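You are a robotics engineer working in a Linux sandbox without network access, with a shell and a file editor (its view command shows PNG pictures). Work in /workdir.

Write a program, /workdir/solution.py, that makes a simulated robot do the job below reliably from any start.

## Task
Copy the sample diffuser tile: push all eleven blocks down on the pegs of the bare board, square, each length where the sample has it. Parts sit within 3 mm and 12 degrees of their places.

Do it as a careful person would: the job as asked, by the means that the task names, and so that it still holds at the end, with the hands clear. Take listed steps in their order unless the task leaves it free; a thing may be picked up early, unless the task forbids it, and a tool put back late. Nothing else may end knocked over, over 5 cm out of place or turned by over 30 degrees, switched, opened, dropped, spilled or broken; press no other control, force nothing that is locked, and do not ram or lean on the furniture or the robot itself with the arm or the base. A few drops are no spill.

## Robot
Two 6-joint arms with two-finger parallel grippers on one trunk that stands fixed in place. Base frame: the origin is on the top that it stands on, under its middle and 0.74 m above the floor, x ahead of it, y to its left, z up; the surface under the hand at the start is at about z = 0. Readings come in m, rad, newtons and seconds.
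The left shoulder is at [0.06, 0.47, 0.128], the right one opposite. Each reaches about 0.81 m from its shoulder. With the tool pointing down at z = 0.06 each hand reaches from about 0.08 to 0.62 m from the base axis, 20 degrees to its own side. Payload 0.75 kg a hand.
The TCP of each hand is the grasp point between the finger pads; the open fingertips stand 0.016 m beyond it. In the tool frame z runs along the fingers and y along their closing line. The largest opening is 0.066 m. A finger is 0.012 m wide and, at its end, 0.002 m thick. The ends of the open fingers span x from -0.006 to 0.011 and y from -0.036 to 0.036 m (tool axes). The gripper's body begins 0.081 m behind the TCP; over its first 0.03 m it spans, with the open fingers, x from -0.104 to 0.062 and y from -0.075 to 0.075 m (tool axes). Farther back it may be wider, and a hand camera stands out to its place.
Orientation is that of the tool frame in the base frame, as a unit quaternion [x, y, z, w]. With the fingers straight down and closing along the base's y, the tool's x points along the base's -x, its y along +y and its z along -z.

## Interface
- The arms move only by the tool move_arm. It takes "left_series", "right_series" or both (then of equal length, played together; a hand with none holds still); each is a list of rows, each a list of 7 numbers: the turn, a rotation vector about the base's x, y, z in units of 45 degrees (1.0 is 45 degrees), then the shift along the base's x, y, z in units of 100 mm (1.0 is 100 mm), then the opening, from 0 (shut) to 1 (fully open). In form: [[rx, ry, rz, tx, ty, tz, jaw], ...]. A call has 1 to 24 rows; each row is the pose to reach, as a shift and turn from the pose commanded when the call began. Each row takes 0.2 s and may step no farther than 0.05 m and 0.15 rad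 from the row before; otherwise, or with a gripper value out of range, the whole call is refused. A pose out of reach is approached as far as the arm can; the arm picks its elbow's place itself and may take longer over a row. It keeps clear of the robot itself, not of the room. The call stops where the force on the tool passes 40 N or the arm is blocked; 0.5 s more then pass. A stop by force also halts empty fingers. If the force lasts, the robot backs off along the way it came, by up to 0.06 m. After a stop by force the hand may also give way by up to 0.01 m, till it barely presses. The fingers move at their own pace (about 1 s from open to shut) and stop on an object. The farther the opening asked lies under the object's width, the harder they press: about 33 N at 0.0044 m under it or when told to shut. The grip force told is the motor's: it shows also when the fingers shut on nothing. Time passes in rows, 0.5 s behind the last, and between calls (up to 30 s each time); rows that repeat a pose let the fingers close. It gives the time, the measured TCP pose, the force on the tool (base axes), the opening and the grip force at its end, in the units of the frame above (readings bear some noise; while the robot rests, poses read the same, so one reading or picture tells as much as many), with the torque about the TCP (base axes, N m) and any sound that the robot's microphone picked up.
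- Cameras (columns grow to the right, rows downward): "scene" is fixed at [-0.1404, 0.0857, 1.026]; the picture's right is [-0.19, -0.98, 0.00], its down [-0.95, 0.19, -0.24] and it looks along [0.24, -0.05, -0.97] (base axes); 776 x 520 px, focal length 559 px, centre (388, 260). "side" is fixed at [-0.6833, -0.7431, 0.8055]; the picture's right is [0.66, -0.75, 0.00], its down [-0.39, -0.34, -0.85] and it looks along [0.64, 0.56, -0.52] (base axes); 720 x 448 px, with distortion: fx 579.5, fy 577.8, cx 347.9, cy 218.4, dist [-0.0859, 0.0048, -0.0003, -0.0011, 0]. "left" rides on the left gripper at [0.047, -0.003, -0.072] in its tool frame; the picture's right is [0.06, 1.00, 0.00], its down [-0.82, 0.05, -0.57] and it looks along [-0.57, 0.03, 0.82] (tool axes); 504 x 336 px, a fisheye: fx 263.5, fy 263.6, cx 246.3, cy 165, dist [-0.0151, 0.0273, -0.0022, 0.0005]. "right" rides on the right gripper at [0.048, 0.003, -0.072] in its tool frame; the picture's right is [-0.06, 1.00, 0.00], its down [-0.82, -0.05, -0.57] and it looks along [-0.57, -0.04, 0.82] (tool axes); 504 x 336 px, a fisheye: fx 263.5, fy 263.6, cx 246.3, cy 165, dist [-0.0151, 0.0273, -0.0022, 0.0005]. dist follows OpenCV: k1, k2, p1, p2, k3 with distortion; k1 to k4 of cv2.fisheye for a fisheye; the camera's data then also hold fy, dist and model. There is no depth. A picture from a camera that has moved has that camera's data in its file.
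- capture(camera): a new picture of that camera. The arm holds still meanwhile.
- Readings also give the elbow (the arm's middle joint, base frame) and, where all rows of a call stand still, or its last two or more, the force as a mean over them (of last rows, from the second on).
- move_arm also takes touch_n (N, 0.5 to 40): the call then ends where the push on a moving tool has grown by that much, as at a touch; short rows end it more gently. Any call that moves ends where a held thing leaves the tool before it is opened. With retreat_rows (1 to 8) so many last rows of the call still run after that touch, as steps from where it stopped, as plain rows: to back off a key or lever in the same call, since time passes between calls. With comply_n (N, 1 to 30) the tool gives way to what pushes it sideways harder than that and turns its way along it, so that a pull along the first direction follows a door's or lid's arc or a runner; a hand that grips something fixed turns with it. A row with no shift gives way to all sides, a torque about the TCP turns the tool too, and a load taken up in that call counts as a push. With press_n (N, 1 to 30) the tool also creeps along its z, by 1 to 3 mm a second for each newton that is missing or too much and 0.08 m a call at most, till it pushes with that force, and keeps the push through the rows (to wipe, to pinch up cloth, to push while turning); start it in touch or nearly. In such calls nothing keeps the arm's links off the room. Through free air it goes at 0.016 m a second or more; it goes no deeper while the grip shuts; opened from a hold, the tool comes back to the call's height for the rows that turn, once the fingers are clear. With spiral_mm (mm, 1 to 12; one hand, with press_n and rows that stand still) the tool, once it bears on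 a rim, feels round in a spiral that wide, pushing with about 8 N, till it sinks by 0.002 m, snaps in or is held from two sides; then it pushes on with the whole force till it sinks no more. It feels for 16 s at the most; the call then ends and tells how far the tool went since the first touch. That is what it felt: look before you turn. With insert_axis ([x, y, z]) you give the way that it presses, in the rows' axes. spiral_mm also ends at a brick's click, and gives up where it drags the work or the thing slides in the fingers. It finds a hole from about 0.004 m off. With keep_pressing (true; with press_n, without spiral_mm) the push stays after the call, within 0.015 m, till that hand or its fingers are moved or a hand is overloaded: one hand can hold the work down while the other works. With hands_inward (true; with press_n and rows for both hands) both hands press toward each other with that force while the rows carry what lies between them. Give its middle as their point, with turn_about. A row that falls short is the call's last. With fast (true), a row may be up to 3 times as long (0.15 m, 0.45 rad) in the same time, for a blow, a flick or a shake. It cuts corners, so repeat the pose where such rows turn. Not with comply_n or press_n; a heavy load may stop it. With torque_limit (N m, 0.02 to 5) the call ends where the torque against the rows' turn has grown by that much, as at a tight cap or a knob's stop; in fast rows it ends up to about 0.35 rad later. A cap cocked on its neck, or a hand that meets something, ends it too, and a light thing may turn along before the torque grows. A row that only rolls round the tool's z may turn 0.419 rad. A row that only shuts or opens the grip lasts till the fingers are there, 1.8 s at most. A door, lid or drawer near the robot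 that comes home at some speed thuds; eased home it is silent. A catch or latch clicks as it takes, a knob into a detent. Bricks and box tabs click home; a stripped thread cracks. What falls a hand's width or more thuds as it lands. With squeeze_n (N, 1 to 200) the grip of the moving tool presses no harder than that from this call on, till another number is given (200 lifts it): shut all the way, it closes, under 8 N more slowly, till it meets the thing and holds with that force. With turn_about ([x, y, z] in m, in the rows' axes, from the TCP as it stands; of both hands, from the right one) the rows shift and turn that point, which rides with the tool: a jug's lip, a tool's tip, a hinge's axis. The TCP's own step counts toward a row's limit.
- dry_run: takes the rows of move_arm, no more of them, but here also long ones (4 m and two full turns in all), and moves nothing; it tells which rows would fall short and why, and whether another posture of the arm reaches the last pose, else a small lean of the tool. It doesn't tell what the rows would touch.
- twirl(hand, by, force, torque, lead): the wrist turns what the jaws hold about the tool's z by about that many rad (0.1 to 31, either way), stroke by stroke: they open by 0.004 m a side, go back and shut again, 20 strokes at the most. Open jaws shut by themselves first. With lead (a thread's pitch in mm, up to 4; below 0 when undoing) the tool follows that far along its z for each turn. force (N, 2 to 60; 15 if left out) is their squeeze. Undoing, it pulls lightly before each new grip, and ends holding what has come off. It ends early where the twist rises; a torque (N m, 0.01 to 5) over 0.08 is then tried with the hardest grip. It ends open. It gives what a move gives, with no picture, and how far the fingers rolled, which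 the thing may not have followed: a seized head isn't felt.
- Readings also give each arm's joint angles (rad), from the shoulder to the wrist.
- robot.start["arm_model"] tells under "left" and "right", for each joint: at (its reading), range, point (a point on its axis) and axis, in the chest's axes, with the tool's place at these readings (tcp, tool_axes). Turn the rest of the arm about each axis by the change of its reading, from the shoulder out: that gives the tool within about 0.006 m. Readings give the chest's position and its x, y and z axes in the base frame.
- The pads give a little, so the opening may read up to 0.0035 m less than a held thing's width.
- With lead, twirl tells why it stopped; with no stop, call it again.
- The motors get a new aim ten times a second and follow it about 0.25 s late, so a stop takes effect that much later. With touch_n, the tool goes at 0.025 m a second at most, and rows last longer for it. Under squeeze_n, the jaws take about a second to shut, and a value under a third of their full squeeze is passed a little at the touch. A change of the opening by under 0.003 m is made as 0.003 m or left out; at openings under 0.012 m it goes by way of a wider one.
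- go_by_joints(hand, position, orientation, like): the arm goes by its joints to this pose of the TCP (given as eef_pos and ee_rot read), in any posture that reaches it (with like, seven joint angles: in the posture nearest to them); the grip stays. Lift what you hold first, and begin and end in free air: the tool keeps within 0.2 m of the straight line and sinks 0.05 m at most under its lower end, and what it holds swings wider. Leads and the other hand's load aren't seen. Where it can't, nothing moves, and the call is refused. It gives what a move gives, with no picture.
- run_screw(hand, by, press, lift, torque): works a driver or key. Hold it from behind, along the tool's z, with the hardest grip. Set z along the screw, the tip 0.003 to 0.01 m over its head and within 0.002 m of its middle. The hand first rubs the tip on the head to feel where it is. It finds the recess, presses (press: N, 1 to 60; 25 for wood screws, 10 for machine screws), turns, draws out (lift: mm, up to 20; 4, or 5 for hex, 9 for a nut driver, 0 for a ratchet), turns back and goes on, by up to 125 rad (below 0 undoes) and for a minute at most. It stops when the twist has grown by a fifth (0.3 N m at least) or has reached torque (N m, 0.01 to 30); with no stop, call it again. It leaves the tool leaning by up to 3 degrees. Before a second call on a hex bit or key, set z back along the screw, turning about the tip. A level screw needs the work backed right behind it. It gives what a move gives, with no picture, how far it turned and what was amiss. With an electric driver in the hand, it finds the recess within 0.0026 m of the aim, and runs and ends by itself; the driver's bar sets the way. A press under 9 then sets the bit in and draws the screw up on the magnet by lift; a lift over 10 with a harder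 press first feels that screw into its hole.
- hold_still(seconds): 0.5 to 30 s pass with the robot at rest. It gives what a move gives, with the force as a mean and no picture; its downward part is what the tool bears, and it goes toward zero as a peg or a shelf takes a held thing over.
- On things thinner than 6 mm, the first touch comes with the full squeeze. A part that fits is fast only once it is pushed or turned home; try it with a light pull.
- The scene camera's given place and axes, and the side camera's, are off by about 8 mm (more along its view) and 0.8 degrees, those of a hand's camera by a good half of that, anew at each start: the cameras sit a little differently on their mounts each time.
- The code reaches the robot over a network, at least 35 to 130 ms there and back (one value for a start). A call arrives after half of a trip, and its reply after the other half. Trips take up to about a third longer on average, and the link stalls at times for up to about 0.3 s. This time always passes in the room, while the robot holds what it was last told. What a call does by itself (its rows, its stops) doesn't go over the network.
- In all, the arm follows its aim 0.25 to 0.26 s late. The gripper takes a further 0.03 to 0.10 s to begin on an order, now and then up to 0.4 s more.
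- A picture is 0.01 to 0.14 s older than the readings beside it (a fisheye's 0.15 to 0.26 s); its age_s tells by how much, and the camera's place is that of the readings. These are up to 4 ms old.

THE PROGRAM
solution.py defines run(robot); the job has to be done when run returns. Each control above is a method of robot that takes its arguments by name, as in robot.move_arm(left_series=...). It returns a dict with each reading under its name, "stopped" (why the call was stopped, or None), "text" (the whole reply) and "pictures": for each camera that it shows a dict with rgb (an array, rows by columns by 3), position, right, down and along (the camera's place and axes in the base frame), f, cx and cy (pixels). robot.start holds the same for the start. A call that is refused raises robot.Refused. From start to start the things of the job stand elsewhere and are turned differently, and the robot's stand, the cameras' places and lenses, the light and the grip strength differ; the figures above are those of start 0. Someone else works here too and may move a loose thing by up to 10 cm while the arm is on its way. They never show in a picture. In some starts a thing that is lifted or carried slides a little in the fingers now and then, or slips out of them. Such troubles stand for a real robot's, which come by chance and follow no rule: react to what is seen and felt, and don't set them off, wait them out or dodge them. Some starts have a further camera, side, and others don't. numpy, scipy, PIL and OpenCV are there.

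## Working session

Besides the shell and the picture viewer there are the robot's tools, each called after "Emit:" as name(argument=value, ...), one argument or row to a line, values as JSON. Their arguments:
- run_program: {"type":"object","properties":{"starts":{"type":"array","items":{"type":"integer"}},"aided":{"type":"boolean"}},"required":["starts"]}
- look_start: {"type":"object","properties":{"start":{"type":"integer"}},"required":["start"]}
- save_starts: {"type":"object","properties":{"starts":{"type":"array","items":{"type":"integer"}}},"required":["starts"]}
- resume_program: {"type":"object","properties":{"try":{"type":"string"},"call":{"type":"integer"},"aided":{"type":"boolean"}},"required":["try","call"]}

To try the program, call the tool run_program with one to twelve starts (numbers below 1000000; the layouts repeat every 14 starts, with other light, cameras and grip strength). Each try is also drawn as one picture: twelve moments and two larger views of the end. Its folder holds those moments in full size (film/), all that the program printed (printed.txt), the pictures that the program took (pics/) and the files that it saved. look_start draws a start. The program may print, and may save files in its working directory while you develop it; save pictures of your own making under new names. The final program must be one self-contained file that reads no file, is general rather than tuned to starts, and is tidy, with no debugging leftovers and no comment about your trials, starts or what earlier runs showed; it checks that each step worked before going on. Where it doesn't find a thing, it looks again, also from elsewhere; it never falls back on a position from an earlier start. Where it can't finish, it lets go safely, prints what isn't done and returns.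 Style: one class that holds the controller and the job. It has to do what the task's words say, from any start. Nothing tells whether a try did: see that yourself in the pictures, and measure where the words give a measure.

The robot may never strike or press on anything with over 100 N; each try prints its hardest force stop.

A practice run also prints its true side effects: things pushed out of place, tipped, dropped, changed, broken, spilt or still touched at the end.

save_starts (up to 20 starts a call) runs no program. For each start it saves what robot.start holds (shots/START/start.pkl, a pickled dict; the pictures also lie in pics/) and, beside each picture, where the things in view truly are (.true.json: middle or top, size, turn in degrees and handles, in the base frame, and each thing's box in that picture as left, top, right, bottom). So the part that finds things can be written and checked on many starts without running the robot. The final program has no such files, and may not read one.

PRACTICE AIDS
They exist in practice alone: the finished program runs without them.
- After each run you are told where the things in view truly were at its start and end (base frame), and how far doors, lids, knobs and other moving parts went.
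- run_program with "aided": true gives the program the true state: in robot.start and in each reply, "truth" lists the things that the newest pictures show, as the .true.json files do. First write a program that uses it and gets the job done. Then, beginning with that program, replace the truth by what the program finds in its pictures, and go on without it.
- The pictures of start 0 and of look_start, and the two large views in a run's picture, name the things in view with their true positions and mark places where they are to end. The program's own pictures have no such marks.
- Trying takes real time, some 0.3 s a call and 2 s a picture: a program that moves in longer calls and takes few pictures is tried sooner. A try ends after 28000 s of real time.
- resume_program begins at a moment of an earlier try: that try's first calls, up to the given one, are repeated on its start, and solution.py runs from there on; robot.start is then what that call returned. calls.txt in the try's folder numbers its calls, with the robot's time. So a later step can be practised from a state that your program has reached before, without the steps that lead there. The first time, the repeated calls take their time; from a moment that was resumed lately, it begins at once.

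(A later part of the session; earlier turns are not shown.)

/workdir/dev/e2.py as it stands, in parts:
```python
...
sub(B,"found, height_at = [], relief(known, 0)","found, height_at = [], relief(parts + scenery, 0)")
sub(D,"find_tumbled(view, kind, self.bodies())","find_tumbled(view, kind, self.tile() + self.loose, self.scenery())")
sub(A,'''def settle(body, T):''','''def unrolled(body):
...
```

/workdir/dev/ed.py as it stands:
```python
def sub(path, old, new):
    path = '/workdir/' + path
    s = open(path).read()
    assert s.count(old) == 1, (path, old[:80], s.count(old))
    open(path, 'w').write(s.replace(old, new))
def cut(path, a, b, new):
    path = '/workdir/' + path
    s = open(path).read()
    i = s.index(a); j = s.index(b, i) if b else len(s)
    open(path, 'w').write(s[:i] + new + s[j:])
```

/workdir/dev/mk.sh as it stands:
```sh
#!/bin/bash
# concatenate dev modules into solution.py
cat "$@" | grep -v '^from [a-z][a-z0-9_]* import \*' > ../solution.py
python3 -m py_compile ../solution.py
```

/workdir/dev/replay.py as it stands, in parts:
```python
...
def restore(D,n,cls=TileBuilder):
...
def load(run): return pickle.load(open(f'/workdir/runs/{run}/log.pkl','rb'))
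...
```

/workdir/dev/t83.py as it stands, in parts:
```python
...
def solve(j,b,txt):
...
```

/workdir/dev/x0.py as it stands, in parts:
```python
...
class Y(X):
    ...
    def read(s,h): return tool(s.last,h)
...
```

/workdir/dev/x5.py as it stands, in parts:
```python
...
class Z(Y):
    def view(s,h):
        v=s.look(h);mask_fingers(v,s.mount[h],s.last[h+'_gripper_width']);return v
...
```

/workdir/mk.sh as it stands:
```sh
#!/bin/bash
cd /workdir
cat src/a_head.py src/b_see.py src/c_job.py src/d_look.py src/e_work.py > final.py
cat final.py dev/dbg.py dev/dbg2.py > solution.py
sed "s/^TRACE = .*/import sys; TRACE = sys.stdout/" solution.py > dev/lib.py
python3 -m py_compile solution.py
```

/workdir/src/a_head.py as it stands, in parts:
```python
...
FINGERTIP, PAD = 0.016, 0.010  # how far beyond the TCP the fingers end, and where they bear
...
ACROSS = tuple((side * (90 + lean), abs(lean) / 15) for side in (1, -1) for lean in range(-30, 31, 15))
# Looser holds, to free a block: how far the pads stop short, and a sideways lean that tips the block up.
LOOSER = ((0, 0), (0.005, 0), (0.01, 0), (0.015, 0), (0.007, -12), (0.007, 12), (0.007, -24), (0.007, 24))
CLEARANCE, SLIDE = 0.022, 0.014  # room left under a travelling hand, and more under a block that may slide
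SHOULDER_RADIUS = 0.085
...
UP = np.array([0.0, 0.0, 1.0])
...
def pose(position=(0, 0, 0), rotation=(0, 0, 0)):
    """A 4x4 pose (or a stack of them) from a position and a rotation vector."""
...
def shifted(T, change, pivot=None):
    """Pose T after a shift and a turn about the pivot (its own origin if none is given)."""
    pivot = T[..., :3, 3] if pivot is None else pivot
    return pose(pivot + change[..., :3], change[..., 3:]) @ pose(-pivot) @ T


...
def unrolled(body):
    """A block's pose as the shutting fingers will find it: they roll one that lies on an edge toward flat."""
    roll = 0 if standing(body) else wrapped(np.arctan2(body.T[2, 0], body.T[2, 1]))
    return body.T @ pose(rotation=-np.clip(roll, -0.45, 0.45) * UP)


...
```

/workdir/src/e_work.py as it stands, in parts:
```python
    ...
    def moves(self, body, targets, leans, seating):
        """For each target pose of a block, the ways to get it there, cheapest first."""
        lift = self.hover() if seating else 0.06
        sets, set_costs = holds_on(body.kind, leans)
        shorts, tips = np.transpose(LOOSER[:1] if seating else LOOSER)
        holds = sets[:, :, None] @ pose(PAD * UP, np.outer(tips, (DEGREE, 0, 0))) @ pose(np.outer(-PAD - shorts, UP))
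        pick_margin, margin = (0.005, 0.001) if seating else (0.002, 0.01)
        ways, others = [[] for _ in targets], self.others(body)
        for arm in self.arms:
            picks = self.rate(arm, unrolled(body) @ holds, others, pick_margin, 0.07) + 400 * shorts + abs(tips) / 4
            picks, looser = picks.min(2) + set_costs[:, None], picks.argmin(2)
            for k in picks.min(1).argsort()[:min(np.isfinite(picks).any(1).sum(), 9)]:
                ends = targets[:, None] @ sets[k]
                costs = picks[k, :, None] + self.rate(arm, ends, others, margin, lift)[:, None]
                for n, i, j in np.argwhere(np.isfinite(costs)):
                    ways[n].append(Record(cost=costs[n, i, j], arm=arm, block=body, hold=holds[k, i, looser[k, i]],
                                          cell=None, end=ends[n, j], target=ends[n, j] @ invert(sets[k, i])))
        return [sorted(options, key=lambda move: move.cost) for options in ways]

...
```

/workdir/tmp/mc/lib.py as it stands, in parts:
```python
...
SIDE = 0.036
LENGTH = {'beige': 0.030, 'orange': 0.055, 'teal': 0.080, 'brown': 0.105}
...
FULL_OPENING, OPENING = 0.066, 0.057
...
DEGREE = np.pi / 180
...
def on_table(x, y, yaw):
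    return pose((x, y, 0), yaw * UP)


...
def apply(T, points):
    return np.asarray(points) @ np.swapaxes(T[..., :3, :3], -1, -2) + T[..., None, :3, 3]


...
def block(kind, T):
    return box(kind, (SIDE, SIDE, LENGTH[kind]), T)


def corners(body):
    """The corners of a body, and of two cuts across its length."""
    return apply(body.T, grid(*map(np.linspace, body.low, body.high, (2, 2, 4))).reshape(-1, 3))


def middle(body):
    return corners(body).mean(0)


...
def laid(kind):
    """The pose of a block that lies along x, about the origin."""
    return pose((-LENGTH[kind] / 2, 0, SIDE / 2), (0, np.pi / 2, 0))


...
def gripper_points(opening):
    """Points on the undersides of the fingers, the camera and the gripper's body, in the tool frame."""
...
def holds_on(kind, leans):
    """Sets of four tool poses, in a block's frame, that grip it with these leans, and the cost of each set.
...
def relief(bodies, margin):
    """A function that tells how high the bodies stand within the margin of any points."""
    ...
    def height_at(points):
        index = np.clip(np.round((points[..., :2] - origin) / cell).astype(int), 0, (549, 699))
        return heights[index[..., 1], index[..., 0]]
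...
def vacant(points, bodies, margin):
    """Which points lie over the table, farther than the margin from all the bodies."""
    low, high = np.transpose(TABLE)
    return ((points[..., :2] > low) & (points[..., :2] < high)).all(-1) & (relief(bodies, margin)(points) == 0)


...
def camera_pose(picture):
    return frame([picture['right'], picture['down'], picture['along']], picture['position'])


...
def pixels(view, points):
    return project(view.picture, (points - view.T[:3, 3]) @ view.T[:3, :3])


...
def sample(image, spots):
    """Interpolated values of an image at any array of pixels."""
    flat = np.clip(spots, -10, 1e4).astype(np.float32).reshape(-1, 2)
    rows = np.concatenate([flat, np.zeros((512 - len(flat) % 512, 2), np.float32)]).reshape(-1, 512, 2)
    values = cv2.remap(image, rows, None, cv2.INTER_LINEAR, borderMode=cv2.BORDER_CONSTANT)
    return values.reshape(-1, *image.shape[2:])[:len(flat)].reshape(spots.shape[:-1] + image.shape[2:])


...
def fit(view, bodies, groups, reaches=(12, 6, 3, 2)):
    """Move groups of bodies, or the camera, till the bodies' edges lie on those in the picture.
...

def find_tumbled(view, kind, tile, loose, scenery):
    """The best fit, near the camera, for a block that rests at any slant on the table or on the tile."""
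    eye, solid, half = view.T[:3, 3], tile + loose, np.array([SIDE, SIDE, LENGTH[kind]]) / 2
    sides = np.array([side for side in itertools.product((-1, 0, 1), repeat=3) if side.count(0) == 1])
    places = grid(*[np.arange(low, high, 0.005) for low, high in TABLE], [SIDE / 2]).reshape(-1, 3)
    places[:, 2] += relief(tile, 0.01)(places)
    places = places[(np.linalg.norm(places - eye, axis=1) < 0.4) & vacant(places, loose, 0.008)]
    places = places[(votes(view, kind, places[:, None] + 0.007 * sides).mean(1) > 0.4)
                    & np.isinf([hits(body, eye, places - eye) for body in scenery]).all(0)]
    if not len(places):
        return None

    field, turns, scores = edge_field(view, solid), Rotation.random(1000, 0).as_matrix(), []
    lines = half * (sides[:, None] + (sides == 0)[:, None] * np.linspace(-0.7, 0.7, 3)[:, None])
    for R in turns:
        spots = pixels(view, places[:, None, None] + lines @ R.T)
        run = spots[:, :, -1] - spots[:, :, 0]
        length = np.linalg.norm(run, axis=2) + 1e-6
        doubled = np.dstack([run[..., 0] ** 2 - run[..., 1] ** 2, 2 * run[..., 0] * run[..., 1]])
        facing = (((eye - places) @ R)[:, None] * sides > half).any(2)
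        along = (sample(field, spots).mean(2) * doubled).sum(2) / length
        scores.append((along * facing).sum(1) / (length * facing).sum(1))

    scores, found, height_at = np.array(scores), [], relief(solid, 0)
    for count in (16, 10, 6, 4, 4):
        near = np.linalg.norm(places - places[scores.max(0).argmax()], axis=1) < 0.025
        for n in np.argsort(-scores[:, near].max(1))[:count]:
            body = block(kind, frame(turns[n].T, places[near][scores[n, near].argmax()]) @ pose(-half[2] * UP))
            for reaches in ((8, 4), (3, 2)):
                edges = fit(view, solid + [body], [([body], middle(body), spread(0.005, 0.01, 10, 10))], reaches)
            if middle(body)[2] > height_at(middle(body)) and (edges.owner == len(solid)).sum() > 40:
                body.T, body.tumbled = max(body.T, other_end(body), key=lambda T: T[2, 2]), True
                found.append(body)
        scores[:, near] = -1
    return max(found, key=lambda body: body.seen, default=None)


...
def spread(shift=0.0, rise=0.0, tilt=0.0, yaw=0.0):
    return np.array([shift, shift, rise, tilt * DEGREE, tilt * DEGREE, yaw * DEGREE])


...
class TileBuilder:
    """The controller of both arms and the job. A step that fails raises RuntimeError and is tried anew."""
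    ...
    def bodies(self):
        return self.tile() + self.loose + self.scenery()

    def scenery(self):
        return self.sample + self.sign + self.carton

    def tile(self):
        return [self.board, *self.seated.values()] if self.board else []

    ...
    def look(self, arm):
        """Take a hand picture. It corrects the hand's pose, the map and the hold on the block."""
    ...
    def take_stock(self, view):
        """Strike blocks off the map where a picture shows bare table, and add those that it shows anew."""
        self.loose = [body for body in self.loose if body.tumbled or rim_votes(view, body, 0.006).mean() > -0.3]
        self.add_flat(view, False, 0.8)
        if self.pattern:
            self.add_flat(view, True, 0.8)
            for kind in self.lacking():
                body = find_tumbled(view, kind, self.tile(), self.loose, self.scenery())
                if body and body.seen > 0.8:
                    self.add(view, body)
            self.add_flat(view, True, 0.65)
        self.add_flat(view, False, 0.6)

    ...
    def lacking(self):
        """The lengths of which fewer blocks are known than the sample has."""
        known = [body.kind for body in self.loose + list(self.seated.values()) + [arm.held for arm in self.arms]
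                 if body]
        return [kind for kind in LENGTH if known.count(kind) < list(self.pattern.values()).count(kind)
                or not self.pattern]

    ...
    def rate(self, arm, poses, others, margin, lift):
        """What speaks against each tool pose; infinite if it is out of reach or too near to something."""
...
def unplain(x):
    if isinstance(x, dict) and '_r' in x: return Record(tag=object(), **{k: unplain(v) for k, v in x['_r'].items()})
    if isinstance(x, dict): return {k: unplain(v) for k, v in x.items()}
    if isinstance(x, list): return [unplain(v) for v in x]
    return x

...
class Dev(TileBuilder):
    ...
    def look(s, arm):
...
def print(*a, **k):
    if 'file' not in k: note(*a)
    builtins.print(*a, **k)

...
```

```bash
cd /workdir/dev && cp lib.py lib_old.py && python - <<'EOF'
from ed import *
sub('src/b_see.py', '''    """The best fit, near the camera, for a block that rests at any slant on the table or on the tile."""
    eye, solid, half = view.T[:3, 3], tile + loose, np.array([SIDE, SIDE, LENGTH[kind]]) / 2
''', '''    """The best fit, near the camera, for a block that rests at any slant on the table or on solid bodies."""
    eye, half = view.T[:3, 3], np.array([SIDE, SIDE, LENGTH[kind]]) / 2
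''')
sub('src/b_see.py', "def find_tumbled(view, kind, tile, loose, scenery):", "def find_tumbled(view, kind, solid, scenery):")
sub('src/b_see.py', '''    places[:, 2] += relief(tile, 0.01)(places)
    places = places[(np.linalg.norm(places - eye, axis=1) < 0.4) & vacant(places, loose, 0.008)]
''', '''    places[:, 2] += relief(solid, 0.01)(places)
    places = places[np.linalg.norm(places - eye, axis=1) < 0.4]
''')
sub('src/b_see.py', '''    scores, found, height_at = np.array(scores), [], relief(solid, 0)
''', '''    scores, found, height_at = np.array(scores), [], relief(solid, 0)
    explained = (2 * fit(view, solid, [(None, eye, spread())], (2,)).found - 1).sum()
''')
sub('src/b_see.py', '''            if middle(body)[2] > height_at(middle(body)) and (edges.owner == len(solid)).sum() > 40:
''', '''            own, gain = (edges.owner == len(solid)).sum(), (2 * edges.found - 1).sum() - explained
            body.gain = gain / max(own, 1); body.own = own
            if middle(body)[2] > height_at(middle(body)) and own > 40:
''')
sub('src/b_see.py', "    return max(found, key=lambda body: body.seen, default=None)\n", "    find_tumbled.all = found\n    return max(found, key=lambda body: body.seen, default=None)\n")
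sub('src/d_look.py', "find_tumbled(view, kind, self.tile(), self.loose, self.scenery())", "find_tumbled(view, kind, self.tile() + self.loose, self.scenery())")
EOF
cd .. && ./mk.sh && cd dev && cat > t85.py <<'EOF'
from replay import *
import re
KIND={'short':'beige','medium':'orange','long':'teal','extra':'brown'}
def odd(t):
    L=LENGTH[KIND[t['name'].split()[0]]]; z=t['centre'][2]
    return not(min(abs(z-x) for x in (L/2,.018))<.0012 or (abs(z-L/2-.018)<.001 and t['tilt']<3))
def gather():
    out=[]
    for p in sorted(glob.glob('/workdir/runs/0[2-9][689]*')+glob.glob('/workdir/runs/03[0-4]*')+glob.glob('/workdir/runs/040*')):
        run=os.path.basename(p)
        try: D=load(run); txt=open(p+'/trace.txt').read()
        except Exception: continue
        if 'truth' not in D['log'][0][2]: continue
        stocks={int(m) for m in re.findall(r'^(\d+) stock',txt,re.M)}; k=0
        for n in sorted(D['states']):
            if n>=len(D['log']): continue
            st=unplain(D['states'][n]); cam=D['log'][n][1]['camera']; r=D['log'][n][2]
            if any(a.held for a in st['arms']) or not st['pattern']: continue
            pic=r['pictures'][cam]; v=Record(picture=pic,T=camera_pose(pic)); hit=False
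            for t in r.get('truth',[]):
                if 'block' in t['name'] and odd(t):
                    px=pixels(v,np.array(t['centre'])); d=np.linalg.norm(v.T[:3,3]-t['centre'])
                    if 30<px[0]<470 and 20<px[1] and (px[1]<120 or 170<px[0]<330 and px[1]<300) and d<.33 and k<6:
                        out.append((run,n,KIND[t['name'].split()[0]],np.array(t['centre']))); k+=1; hit=True
            if n in stocks and not hit: out.append((run,n,None,None))
    return out
def one(run,n,kind,c):
    D=load(run); j,arm=restore(D,n)
    for a in j.arms: a.sightings=[(q,np.r_[e,0,0,0][:9]) for q,e in a.sightings]
    for k in ('sign','carton','sample'): vars(j).setdefault(k,[])
    j.loose=[b for b in j.loose if not b.tumbled and (c is None or np.linalg.norm(middle(b)-c)>.02)]
    v=j.look(arm); out=[]
    for kind in [kind] if kind else j.lacking():
        find_tumbled.all=[]
        find_tumbled(v,kind,j.tile()+j.loose,j.scenery())
        tr=[np.array(t['centre']) for t in D['log'][n][2]['truth'] if 'block' in t['name'] and KIND[t['name'].split()[0]]==kind]
        tr=[t for t in tr if all(np.linalg.norm(middle(b)-t)>.016 for b in j.tile()+j.loose if b.kind==kind)]+[np.ones(3)]
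        out.append((run,n,kind,c is not None,[(b.seen,b.gain,b.own,min(np.linalg.norm(middle(b)-t) for t in tr),middle(b)) for b in find_tumbled.all]))
    return out
if __name__=='__main__':
    from multiprocessing import Pool
    cv2.setNumThreads(1)
    G=gather(); builtins.print(len(G),flush=True)
    with Pool(2) as p: R=sum(p.starmap(one,G,chunksize=1),[])
    pickle.dump(R,open('../tmp/t85.pkl','wb'))
EOF
timeout 570 python t85.py; grep -c "" ../tmp/t83_a.txt; grep FAIL ../tmp/t83_a.txt
```

```text
22
90
```

```bash
cd /workdir/dev && ls -la ../tmp/t85.pkl; ls ../runs/*/log.pkl | wc -l; ls ../runs/*/log.pkl | sed 's/_start.*//' | uniq -c | tr '\n' ' '; ps aux --sort=-%cpu | head -6 | cut -c1-150; df -h /workdir | tail -1; free -g | head -2
```

```text
-rw-r--r-- 1 agent agent 108006 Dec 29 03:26 ../tmp/t85.pkl
40
      1 ../runs/003       1 ../runs/004       3 ../runs/005       1 ../runs/006       1 ../runs/007       1 ../runs/010       2 ../runs/012       1 ../runs/013       4 ../runs/021       1 ../runs/029       1 ../runs/033       2 ../runs/034       1 ../runs/036      12 ../runs/038       8 ../runs/040 USER       PID %CPU %MEM    VSZ   RSS TTY      STAT START   TIME COMMAND
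root         1  0.9  0.3  65652 13576 ?        S<Ll 01:43   0:59 /process_api --firecracker-init --addr 0.0.0.0:2024 --max-ws-buffer-size 32768 --bloc
root       398  0.6  0.0      0     0 ?        I    01:43   0:38 [kdamond.0]
/dev/vda        252G  8.4G   73G  11% /
               total        used        free      shared  buff/cache   available
Mem:               3           0           2           0           1           3
```

```bash
cd /workdir/dev && cat > t86.py <<'EOF'
import pickle,sys
R=pickle.load(open('../tmp/t85.pkl','rb'))
for run,n,kind,pos,C in R:
    if not C: print(run,n,kind,pos,'none'); continue
    f=lambda c:'seen %.2f gain %.2f n %3d err %3.0f'%(c[0],c[1],c[2],min(c[3]*1e3,999))
    print(run,n,kind[:2],int(pos),'| by seen:',f(max(C,key=lambda c:c[0])),'| by gain:',f(max(C,key=lambda c:c[1])),'| by total:',f(max(C,key=lambda c:c[1]*c[2])))
EOF
python t86.py
```

```text
029_start33 54 be 1 | by seen: seen 0.94 gain 1.05 n  86 err   7 | by gain: seen 0.94 gain 1.05 n  86 err   7 | by total: seen 0.94 gain 1.05 n  86 err   7
029_start33 57 be 1 | by seen: seen 0.96 gain 1.17 n  52 err  13 | by gain: seen 0.96 gain 1.17 n  52 err  13 | by total: seen 0.96 gain 1.17 n  52 err  13
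029_start33 81 be 1 | by seen: seen 0.84 gain 1.00 n  97 err  20 | by gain: seen 0.80 gain 1.01 n  82 err  20 | by total: seen 0.73 gain 0.79 n 135 err   7
040_start12 82 be 0 | by seen: seen 0.93 gain 0.30 n  60 err 271 | by gain: seen 0.93 gain 0.30 n  60 err 271 | by total: seen 0.93 gain 0.30 n  60 err 271
040_start12 85 be 0 | by seen: seen 0.67 gain -0.15 n  60 err 255 | by gain: seen 0.65 gain -0.09 n  82 err 246 | by total: seen 0.45 gain -0.10 n  42 err 269
040_start12 89 be 0 | by seen: seen 0.91 gain 0.15 n  81 err 267 | by gain: seen 0.61 gain 0.22 n  69 err 271 | by total: seen 0.59 gain 0.17 n  87 err 266
040_start12 94 be 0 | by seen: seen 0.55 gain -0.59 n 110 err 223 | by gain: seen 0.55 gain 0.10 n  49 err 250 | by total: seen 0.54 gain 0.07 n  67 err 251
040_start12 99 be 0 | by seen: seen 0.89 gain -0.06 n  62 err 267 | by gain: seen 0.83 gain 0.13 n  76 err 266 | by total: seen 0.83 gain 0.13 n  76 err 266
040_start12 102 be 0 | by seen: seen 0.98 gain 1.35 n  55 err  13 | by gain: seen 0.98 gain 1.35 n  55 err  13 | by total: seen 0.98 gain 1.35 n  55 err  13
040_start12 107 be 0 | by seen: seen 0.84 gain 0.18 n  76 err 271 | by gain: seen 0.84 gain 0.18 n  76 err 271 | by total: seen 0.84 gain 0.18 n  76 err 271
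040_start12 110 be 0 | by seen: seen 0.75 gain 0.21 n  57 err 282 | by gain: seen 0.75 gain 0.21 n  57 err 282 | by total: seen 0.75 gain 0.21 n  57 err 282
040_start12 114 be 0 | by seen: seen 0.85 gain -0.08 n  79 err 270 | by gain: seen 0.66 gain 0.12 n  82 err 287 | by total: seen 0.66 gain 0.12 n  82 err 287
040_start12 117 be 0 | by seen: seen 0.66 gain -0.17 n  76 err 317 | by gain: seen 0.66 gain -0.17 n  76 err 317 | by total: seen 0.66 gain -0.17 n  76 err 317
040_start12 121 be 0 | by seen: seen 0.88 gain 0.14 n  80 err 270 | by gain: seen 0.62 gain 0.19 n  97 err 236 | by total: seen 0.62 gain 0.19 n  97 err 236
040_start12 124 be 0 | by seen: seen 0.58 gain -0.19 n  57 err 171 | by gain: seen 0.50 gain 0.00 n  42 err 316 | by total: seen 0.50 gain 0.00 n  42 err 316
040_start12 128 be 0 | by seen: seen 0.88 gain -0.21 n  80 err 275 | by gain: seen 0.78 gain 0.28 n  87 err 214 | by total: seen 0.78 gain 0.28 n  87 err 214
040_start12 132 be 0 | by seen: seen 0.64 gain 0.06 n  70 err 260 | by gain: seen 0.59 gain 0.07 n 107 err 282 | by total: seen 0.59 gain 0.07 n 107 err 282
040_start17 373 te 1 | by seen: seen 0.90 gain 1.39 n 106 err  10 | by gain: seen 0.90 gain 1.39 n 106 err  10 | by total: seen 0.87 gain 1.18 n 126 err   9
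040_start17 379 te 1 | by seen: seen 0.74 gain 1.32 n  96 err  37 | by gain: seen 0.74 gain 1.32 n  96 err  37 | by total: seen 0.74 gain 1.32 n  96 err  37
040_start17 381 te 1 | by seen: seen 0.72 gain 1.28 n 127 err  37 | by gain: seen 0.72 gain 1.28 n 127 err  37 | by total: seen 0.72 gain 1.28 n 127 err  37
040_start17 383 te 1 | by seen: seen 0.73 gain 1.38 n 164 err  37 | by gain: seen 0.73 gain 1.38 n 164 err  37 | by total: seen 0.73 gain 1.38 n 164 err  37
```

```bash
cd /workdir/dev && python - <<'EOF'
from ed import *
sub('src/b_see.py', '''            own, gain = (edges.owner == len(solid)).sum(), (2 * edges.found - 1).sum() - explained
            body.gain = gain / max(own, 1); body.own = own
            if middle(body)[2] > height_at(middle(body)) and own > 40:
''', '''            own, gain = (edges.owner == len(solid)).sum(), (2 * edges.found - 1).sum() - explained
            if middle(body)[2] > height_at(middle(body)) and own > 40 and gain > own / 2:
''')
sub('src/b_see.py', "    find_tumbled.all = found\n", "")
EOF
cd .. && ./mk.sh; sleep 500; grep -c "" tmp/t83_a.txt; grep FAIL tmp/t83_a.txt
```

```text
340
```

```bash
cd /workdir/dev && cat > t87.py <<'EOF'
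from replay import *
import t83
D=load('040_start13'); 
class F:
    Refused=Exception
    def dry_run(s,**k): return {'text':'ok'}
def get():
    j=TileBuilder.__new__(TileBuilder); st=unplain(D['end']); st.pop('aimed',None); vars(j).update(st); j.robot=F(); j.make_way=lambda arm=None:None
    for a in j.arms: a.tried=[]
    j.loose=[b for b in j.loose if b.kind!='beige']
    return j
if __name__=='__main__':
  builtins.print([t for t in D['log'][-1][2]['truth'] if t['centre'][0]>.35 and 'block' in t['name']])
  for lying in (0,1):
    for yaw in range(-42,138 if lying else 48,15):
        j=get(); b=block('beige',on_table(.366,-.12,yaw*DEGREE)@(laid('beige') if lying else np.eye(4))); j.loose.append(b)
        builtins.print(*t83.solve(j,b,'%d %d'%(lying,yaw)),flush=True)
EOF
timeout 560 python t87.py
```

```text
[{'name': 'short diffuser block', 'centre': [0.361, -0.121, 0.018], 'size': [0.036, 0.036, 0.03], 'yaw': -42.0, 'tilt': 90, 'foot_top_z': [0.0, 0.036]}]
False 0 -42 STUCK 1s
False 0 -27 STUCK 1s
True 0 -12 rM15t24 rS5 3s
False 0 3 STUCK 1s
False 0 18 STUCK 1s
True 0 33 rM15 rS5 3s
True 1 -42 rM7 rT6 rS5 7s
False 1 -27 STUCK 2s
False 1 -12 STUCK 2s
False 1 3 STUCK 2s
False 1 18 STUCK 2s
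False 1 33 STUCK 2s
False 1 48 STUCK 2s
False 1 63 STUCK 2s
True 1 78 rM15t24 rT6 rS5 6s
False 1 93 STUCK 2s
False 1 108 STUCK 2s
True 1 123 rM13t12 rT7 rS5 6s
```

```bash
cd /workdir/dev && grep -c "" ../tmp/t83_a.txt; grep FAIL ../tmp/t83_a.txt; python - <<'EOF'
from ed import *
sub('src/a_head.py', '''# Looser holds, to free a block: how far the pads stop short, and a sideways lean that tips the block up.
LOOSER = ((0, 0), (0.005, 0), (0.01, 0), (0.015, 0), (0.007, -12), (0.007, 12), (0.007, -24), (0.007, 24))
''', '''# Looser holds, to free a block: how far the pads stop short, and by what angles they tip and swing it as they shut.
LOOSER = ((0, 0, 0), (0.005, 0, 0), (0.01, 0, 0), (0.015, 0, 0), *((0.007, tip, 0) for tip in (-12, 12, -24, 24)),
          *((0.003, 0, swing) for swing in (-14, 14, -28, 28)))
''')
sub('src/e_work.py', '''        shorts, tips = np.transpose(LOOSER[:1] if seating else LOOSER)
        holds = sets[:, :, None] @ pose(PAD * UP, np.outer(tips, (DEGREE, 0, 0))) @ pose(np.outer(-PAD - shorts, UP))
''', '''        shorts, tips, swings = np.transpose(LOOSER[:1] if seating else LOOSER)
        pads = sets[:, :, None] @ pose(PAD * UP, np.outer(tips, (DEGREE, 0, 0)))
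        pads = shifted(pads, np.outer(swings * DEGREE, np.r_[0, 0, 0, unrolled(body)[2, :3]]))
        holds, looseness = pads @ pose(np.outer(-PAD - shorts, UP)), 400 * shorts + abs(tips) / 4 + abs(swings) / 3
''')
sub('src/e_work.py', "pick_margin, 0.07) + 400 * shorts + abs(tips) / 4", "pick_margin, 0.07) + looseness")
EOF
cd .. && ./mk.sh && cd dev && timeout 500 python t87.py
```

```text
360
[{'name': 'short diffuser block', 'centre': [0.361, -0.121, 0.018], 'size': [0.036, 0.036, 0.03], 'yaw': -42.0, 'tilt': 90, 'foot_top_z': [0.0, 0.036]}]
False 0 -42 STUCK 1s
False 0 -27 STUCK 1s
True 0 -12 rM15t24 rS5 3s
False 0 3 STUCK 1s
False 0 18 STUCK 1s
True 0 33 rM15 rS5 3s
True 1 -42 rM7 rT6 rS5 8s
False 1 -27 STUCK 2s
False 1 -12 STUCK 2s
False 1 3 STUCK 2s
False 1 18 STUCK 2s
False 1 33 STUCK 2s
False 1 48 STUCK 2s
False 1 63 STUCK 2s
True 1 78 rM15t24 rT6 rS5 7s
False 1 93 STUCK 2s
False 1 108 STUCK 2s
True 1 123 rM13t12 rT7 rS5 7s
```

```bash
cd /workdir/dev && ps aux --sort=-%cpu | head -4 | cut -c1-60,150-220; cat > t88.py <<'EOF'
from t87 import *
j=get()
for o in j.sign+j.sample[:1]+j.loose: builtins.print(o.kind,(corners(o)[corners(o)[:,2]<.001][:,:2]*1e3).round().astype(int).tolist(),o.high[2])
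b=block('beige',on_table(.366,-.12,0)); arm=j.arms[1]
for pitch in (0,12,24,36,48,60,-12,-24,-36,-48):
    row=''
    for yaw in range(0,360,10):
        b.T=on_table(.366,-.12,yaw*DEGREE); sets,_=holds_on('beige',((pitch,0),)); T=b.T@sets[0,0]
        pts=apply(T,gripper_points(OPENING)); clear=(pts[:,2]-relief(j.bodies(),.002)(pts)).min()>.002
        c=[j.rate(a,T[None],j.bodies(),.002,.07)[0] for a in j.arms]
        row+='  .' if not clear else '  x' if np.isinf(min(c)) else '%3.0f'%min(c)
    builtins.print('%4d'%pitch,row)
EOF
python t88.py
```

```text
USER       PID %CPU %MEM    VSZ   RSS TTY      STAT START   
agent     3493 84.7  2.4 495312 100540 ?       R    03:21  1.py 0 420
agent     3492 84.5  2.1 484632 89144 ?        R    03:21  1.py 0 420
card [[385, -410], [295, -209], [531, -345], [441, -144]] 0.07
card [[416, -396], [326, -195], [531, -345], [441, -144]] 0.14
card [[452, -380], [363, -179], [513, -353], [423, -152]] 0.213
beige [[278, -26], [331, 142], [410, -68], [463, 100]] 0.018
brown [[211, -169], [209, -133], [247, -167], [245, -131]] 0.105
orange [[118, 178], [115, 214], [154, 181], [151, 217]] 0.055
teal [[259, 231], [274, 263], [291, 216], [307, 248]] 0.08
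orange [[112, -294], [104, -259], [147, -287], [140, -252]] 0.055
teal [[40, -205], [26, -171], [73, -191], [60, -158]] 0.08
brown [[-1, 58], [-15, 91], [32, 72], [19, 105]] 0.105
teal [[132, -228], [132, -192], [168, -228], [168, -192]] 0.08
   0   .  .  .  .  .  .  .  .  .  .  .  .  .  .  .  .  .  .  .  .  .  .  .  .  .  .  .  .  .  .  .  .  .  .  .  .
  12   .  .  .  .  .  .  .  .  .  .  .  .  .  .  .  .  .  .  .  .  .  .  .  .  .  .  .  .  .  .  .  .  .  .  .  .
  24   .  .  .  .  .  .  .  .  .  .  .  .  .  .  .  .  .  .  .  .  .  .  .  .  .  .  .  .  .  .  .  .  .  .  .  .
  36   .  .  .  .  .  .  .  .  .  .  .  .  .  .  .  .  .  .  .  .  .  .  .  .  .  .  .  .  .  .  .  .  .  .  .  .
  48   .  .  .  .  .  .  .  .  .  .  .  .  .  .  .  .  .  .  .  .  .  .  .  .  .  .  .  .  .  .  .  .  .  .  .  .
  60   .  .  .  .  .  .  .  .  .  .  .  .  .  .  .  .  .  .  .  .  .  .  .  .  .  .  .  .  .  .  .  .  .  .  .  .
 -12   .  .  .  .  .  .  .  .  .  .  .  .  .  .  .  .  .  .  .  .  .  .  .  .  .  .  .  .  .  .  .  .  .  .  .  .
 -24   .  .  .  .  .  .  .  .  .  .  .  .  .  .  .  .  .  .  .  .  .  .  .  .  .  .  .  .  .  .  .  .  .  .  .  .
 -36   .  .  .  .  .  .  .  .  .  .  .  .  .  .  .  .  .  .  .  .  .  .  .  .  .  .  .  .  .  .  .  .  .  .  .  .
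 -48   .  .  .  .  .  .  .  .  .  .  .  .  .  .  .  .  .  .  .  .  .  .  .  .  .  .  .  .  .  .  .  .  .  .  .  .
```

```bash
cd /workdir && python - <<'EOF'
import cv2, numpy as np, pickle, glob
out=pickle.load(open('runs/039_start0/o.pkl','rb'))
g=lambda x:(np.clip(x/255.,0,1)**0.5*255).astype(np.uint8)
a=cv2.resize(g(out[1][0]['rgb'])[::-1,::-1,::-1],None,fx=2,fy=2,interpolation=cv2.INTER_CUBIC)
s=cv2.imread('start0/pics/000_side.png'); print(s.shape)
s=cv2.resize(g(s)[40:264,200:536],None,fx=3,fy=3,interpolation=cv2.INTER_CUBIC)
cv2.imwrite('tmp/m.jpg',np.hstack([a,s]))
EOF
```

```text
(448, 720, 3)
```

View /workdir/tmp/m.jpg

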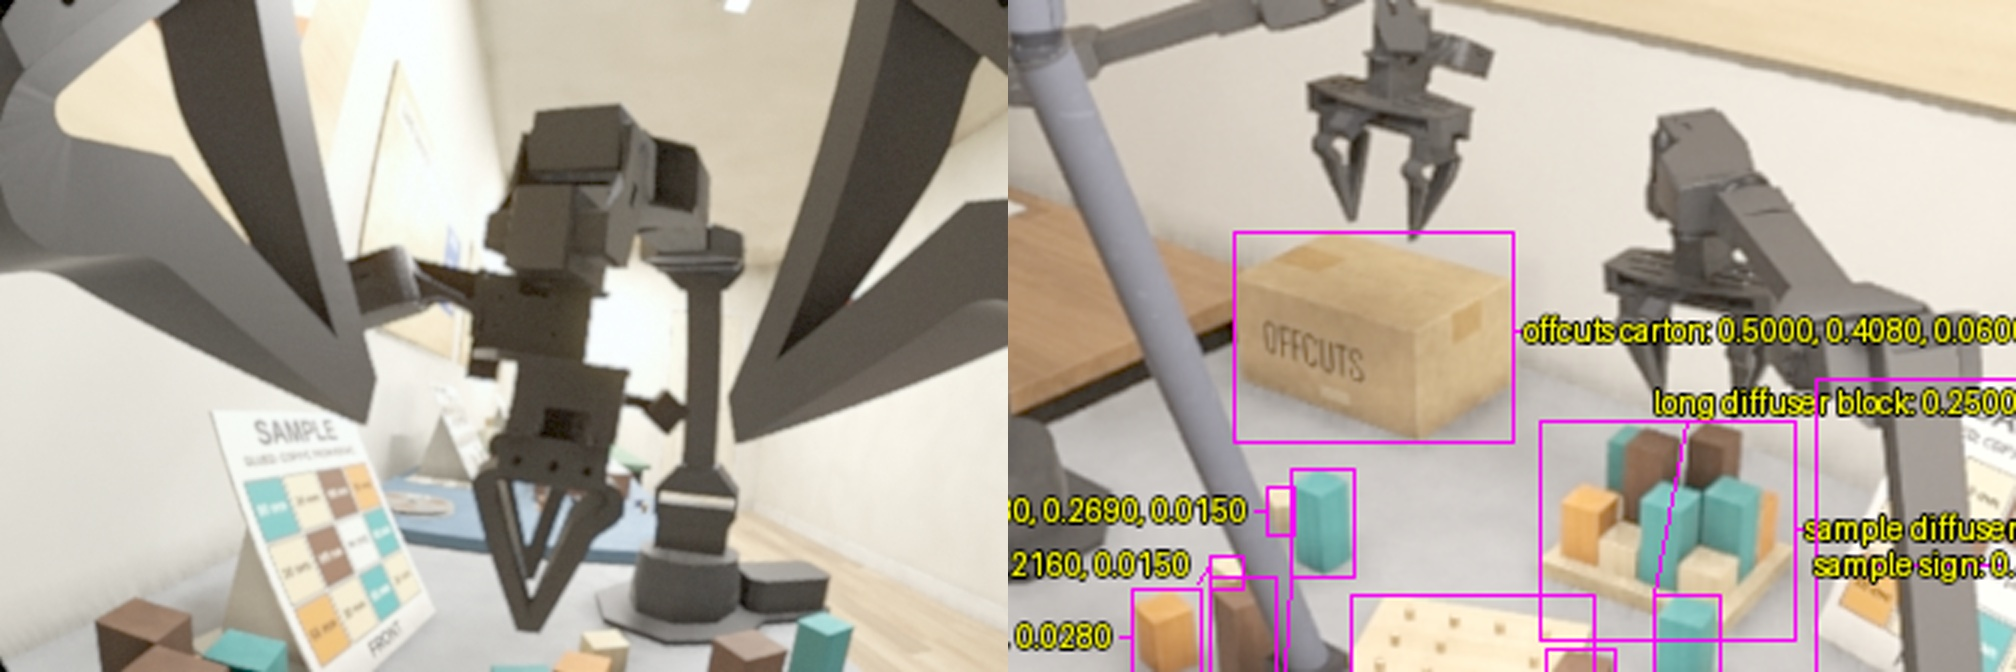

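```bash
cd /workdir; ls; pgrep -af t83 ; cat tmp/t83_a.txt | tail -5; diff <(cat src_v6/*.py) <(cat src/*.py); cat dev/drops.txt; cat dev/shifts.txt; cat mk.sh
```

```text
__pycache__
dev
final.py
final_037.py
mk.sh
pics
runs
shots
solution.py
src
src_v1
src_v2
src_v3
src_v4
src_v5
src_v6
start0
tmp
ok   83 teal [  46. -163.] ax [ 0.8 -0.6  0. ] inv 0 seated 8: rT1 rS2 2s
ok   97 beige [ 211. -303.] ax [1.  0.2 0. ] inv 0 seated 1: r(be)S3 l(be)S7 rM1 rT6 rS5 6s
ok   111 orange [ 129. -290.] ax [ 0.3 -1.   0. ] inv 0 seated 5: rT15t12 rS0 2s
ok   125 orange [150. 182.] ax [ 0.1 -1.   0. ] inv 0 seated 4: r(or)S1 lT1 lS1 2s
ok   139 orange [137. 249.] ax [ 1. -0.  0.] inv 0 seated 4: r(or)S1 lM1 lT1 lS1 6s
57,58c57,59
< # Looser holds, to free a block: how far the pads stop short, and a sideways lean that tips the block up.
< LOOSER = ((0, 0), (0.005, 0), (0.01, 0), (0.015, 0), (0.007, -12), (0.007, 12), (0.007, -24), (0.007, 24))
---
> # Looser holds, to free a block: how far the pads stop short, and by what angles they tip and swing it as they shut.
> LOOSER = ((0, 0, 0), (0.005, 0, 0), (0.01, 0, 0), (0.015, 0, 0), *((0.007, tip, 0) for tip in (-12, 12, -24, 24)),
>           *((0.003, 0, swing) for swing in (-14, 14, -28, 28)))
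263,266c264,268
<         for x, y in itertools.product((-0.005 - 0.36 * back, 0.005 + 0.24 * back), (0, 0.002 + 0.42 * back)):
<             points += [(x, side * (opening / 2 + min(y, 0.025)), FINGERTIP - back) for side in (-1, 1)]
<     layers = [-0.081, -0.111]
<     rail = grid(np.linspace(-0.035, 0.035, 4), [-0.075, -0.055, 0.055, 0.075], layers)
---
>         width, thickness = min(0.005 + 0.4 * back, 0.03), min(0.002 + 0.42 * back, 0.025)
>         for x, y in ((-width, 0), (width, 0), (-0.9 * width, thickness), (0.7 * width, thickness)):
>             points += [(x, side * (opening / 2 + y), FINGERTIP - back) for side in (-1, 1)]
>     ends, layers = [-0.076, -0.055, 0.055, 0.076], [-0.081, -0.111]
>     rail, motor = grid([-0.019, 0, 0.019], ends, [-0.071]), grid(np.linspace(-0.035, 0.035, 4), ends, layers)
271c273
<     return np.concatenate([points] + [part.reshape(-1, 3) for part in (rail, bracket, camera, wrist)])
---
>     return np.concatenate([points] + [part.reshape(-1, 3) for part in (rail, motor, bracket, camera, wrist)])
711,713c713,715
< def find_tumbled(view, kind, tile, loose, scenery):
<     """The best fit, near the camera, for a block that rests at any slant on the table or on the tile."""
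<     eye, solid, half = view.T[:3, 3], tile + loose, np.array([SIDE, SIDE, LENGTH[kind]]) / 2
---
> def find_tumbled(view, kind, solid, scenery):
>     """The best fit, near the camera, for a block that rests at any slant on the table or on solid bodies."""
>     eye, half = view.T[:3, 3], np.array([SIDE, SIDE, LENGTH[kind]]) / 2
716,717c718,719
<     places[:, 2] += relief(tile, 0.01)(places)
<     places = places[(np.linalg.norm(places - eye, axis=1) < 0.4) & vacant(places, loose, 0.008)]
---
>     places[:, 2] += relief(solid, 0.01)(places)
>     places = places[np.linalg.norm(places - eye, axis=1) < 0.4]
734a737
>     explained = (2 * fit(view, solid, [(None, eye, spread())], (2,)).found - 1).sum()
741c744,745
<             if middle(body)[2] > height_at(middle(body)) and (edges.owner == len(solid)).sum() > 40:
---
>             own, gain = (edges.owner == len(solid)).sum(), (2 * edges.found - 1).sum() - explained
>             if middle(body)[2] > height_at(middle(body)) and own > 40 and gain > own / 2:
952c956,959
<         """Fit the camera and the map to a picture; if they match badly, begin again from the best slide."""
---
>         """Fit the camera and the map to a picture.
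> 
>         If they match badly, begin again from the camera's best slide, then with the tile pushed a little each way.
>         """
959c966
<         for wide in (False, True):
---
>         for wide, push in [(False, 0), (True, 0)] + [(False, 0.004 * quarter[:3, 0]) for quarter in QUARTERS]:
961c968
<                 body.T = T
---
>                 body.T = pose(push) @ T if body in tile else T
1059c1066
<                 body = find_tumbled(view, kind, self.tile(), self.loose, self.scenery())
---
>                 body = find_tumbled(view, kind, self.tile() + self.loose, self.scenery())
1221,1222c1228,1231
<         shorts, tips = np.transpose(LOOSER[:1] if seating else LOOSER)
<         holds = sets[:, :, None] @ pose(PAD * UP, np.outer(tips, (DEGREE, 0, 0))) @ pose(np.outer(-PAD - shorts, UP))
---
>         shorts, tips, swings = np.transpose(LOOSER[:1] if seating else LOOSER)
>         pads = sets[:, :, None] @ pose(PAD * UP, np.outer(tips, (DEGREE, 0, 0)))
>         pads = shifted(pads, np.outer(swings * DEGREE, np.r_[0, 0, 0, unrolled(body)[2, :3]]))
>         holds, looseness = pads @ pose(np.outer(-PAD - shorts, UP)), 400 * shorts + abs(tips) / 4 + abs(swings) / 3
1226c1235
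<             picks = self.rate(arm, unrolled(body) @ holds, others, pick_margin, 0.07) + 400 * shorts + abs(tips) / 4
---
>             picks = self.rate(arm, unrolled(body) @ holds, others, pick_margin, 0.07) + looseness
1501c1510
<                 stalls += 5 if above > 0.006 else 1
---
>                 stalls += 5 if lowest > gate + 0.006 else 1
{10:[0,4,6,8,9],11:[1,3,5,7,10],12:[2,4,7,9,10],13:[0,5,6,8,9],14:[1,2,4,7,10],15:[3,5,6,8,9],16:[0,2,6,9,10],17:[1,4,5,8,10]}
{}
#!/bin/bash
cd /workdir
cat src/a_head.py src/b_see.py src/c_job.py src/d_look.py src/e_work.py > final.py
cat final.py dev/dbg.py dev/dbg2.py > solution.py
sed "s/^TRACE = .*/import sys; TRACE = sys.stdout/" solution.py > dev/lib.py
python3 -m py_compile solution.py
```

```bash
cd /workdir; pkill -f t83.py; grep -c '^ok' tmp/t83_a.txt; grep -vc '^ok' tmp/t83_a.txt; grep -n "LOOSER" -B1 -A4 src_v6/*.py | head -60; cat dev/ed.py
```

```text
400
0
src_v6/a_head.py-57-# Looser holds, to free a block: how far the pads stop short, and a sideways lean that tips the block up.
src_v6/a_head.py:58:LOOSER = ((0, 0), (0.005, 0), (0.01, 0), (0.015, 0), (0.007, -12), (0.007, 12), (0.007, -24), (0.007, 24))
src_v6/a_head.py-59-CLEARANCE, SLIDE = 0.022, 0.014  # room left under a travelling hand, and more under a block that may slide
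src_v6/a_head.py-60-SHOULDER_RADIUS = 0.085
src_v6/a_head.py-61-# Places to look from, for the left hand, each with its yaw and its lean ahead (degrees).
src_v6/a_head.py-62-AHEAD = ((0.29, 0.35, 0.33), 0, 24)
--
src_v6/e_work.py-34-        sets, set_costs = holds_on(body.kind, leans)
src_v6/e_work.py:35:        shorts, tips = np.transpose(LOOSER[:1] if seating else LOOSER)
src_v6/e_work.py-36-        holds = sets[:, :, None] @ pose(PAD * UP, np.outer(tips, (DEGREE, 0, 0))) @ pose(np.outer(-PAD - shorts, UP))
src_v6/e_work.py-37-        pick_margin, margin = (0.005, 0.001) if seating else (0.002, 0.01)
src_v6/e_work.py-38-        ways, others = [[] for _ in targets], self.others(body)
src_v6/e_work.py-39-        for arm in self.arms:
def sub(path, old, new):
    path = '/workdir/' + path
    s = open(path).read()
    assert s.count(old) == 1, (path, old[:80], s.count(old))
    open(path, 'w').write(s.replace(old, new))
def cut(path, a, b, new):
    path = '/workdir/' + path
    s = open(path).read()
    i = s.index(a); j = s.index(b, i) if b else len(s)
    open(path, 'w').write(s[:i] + new + s[j:])
```

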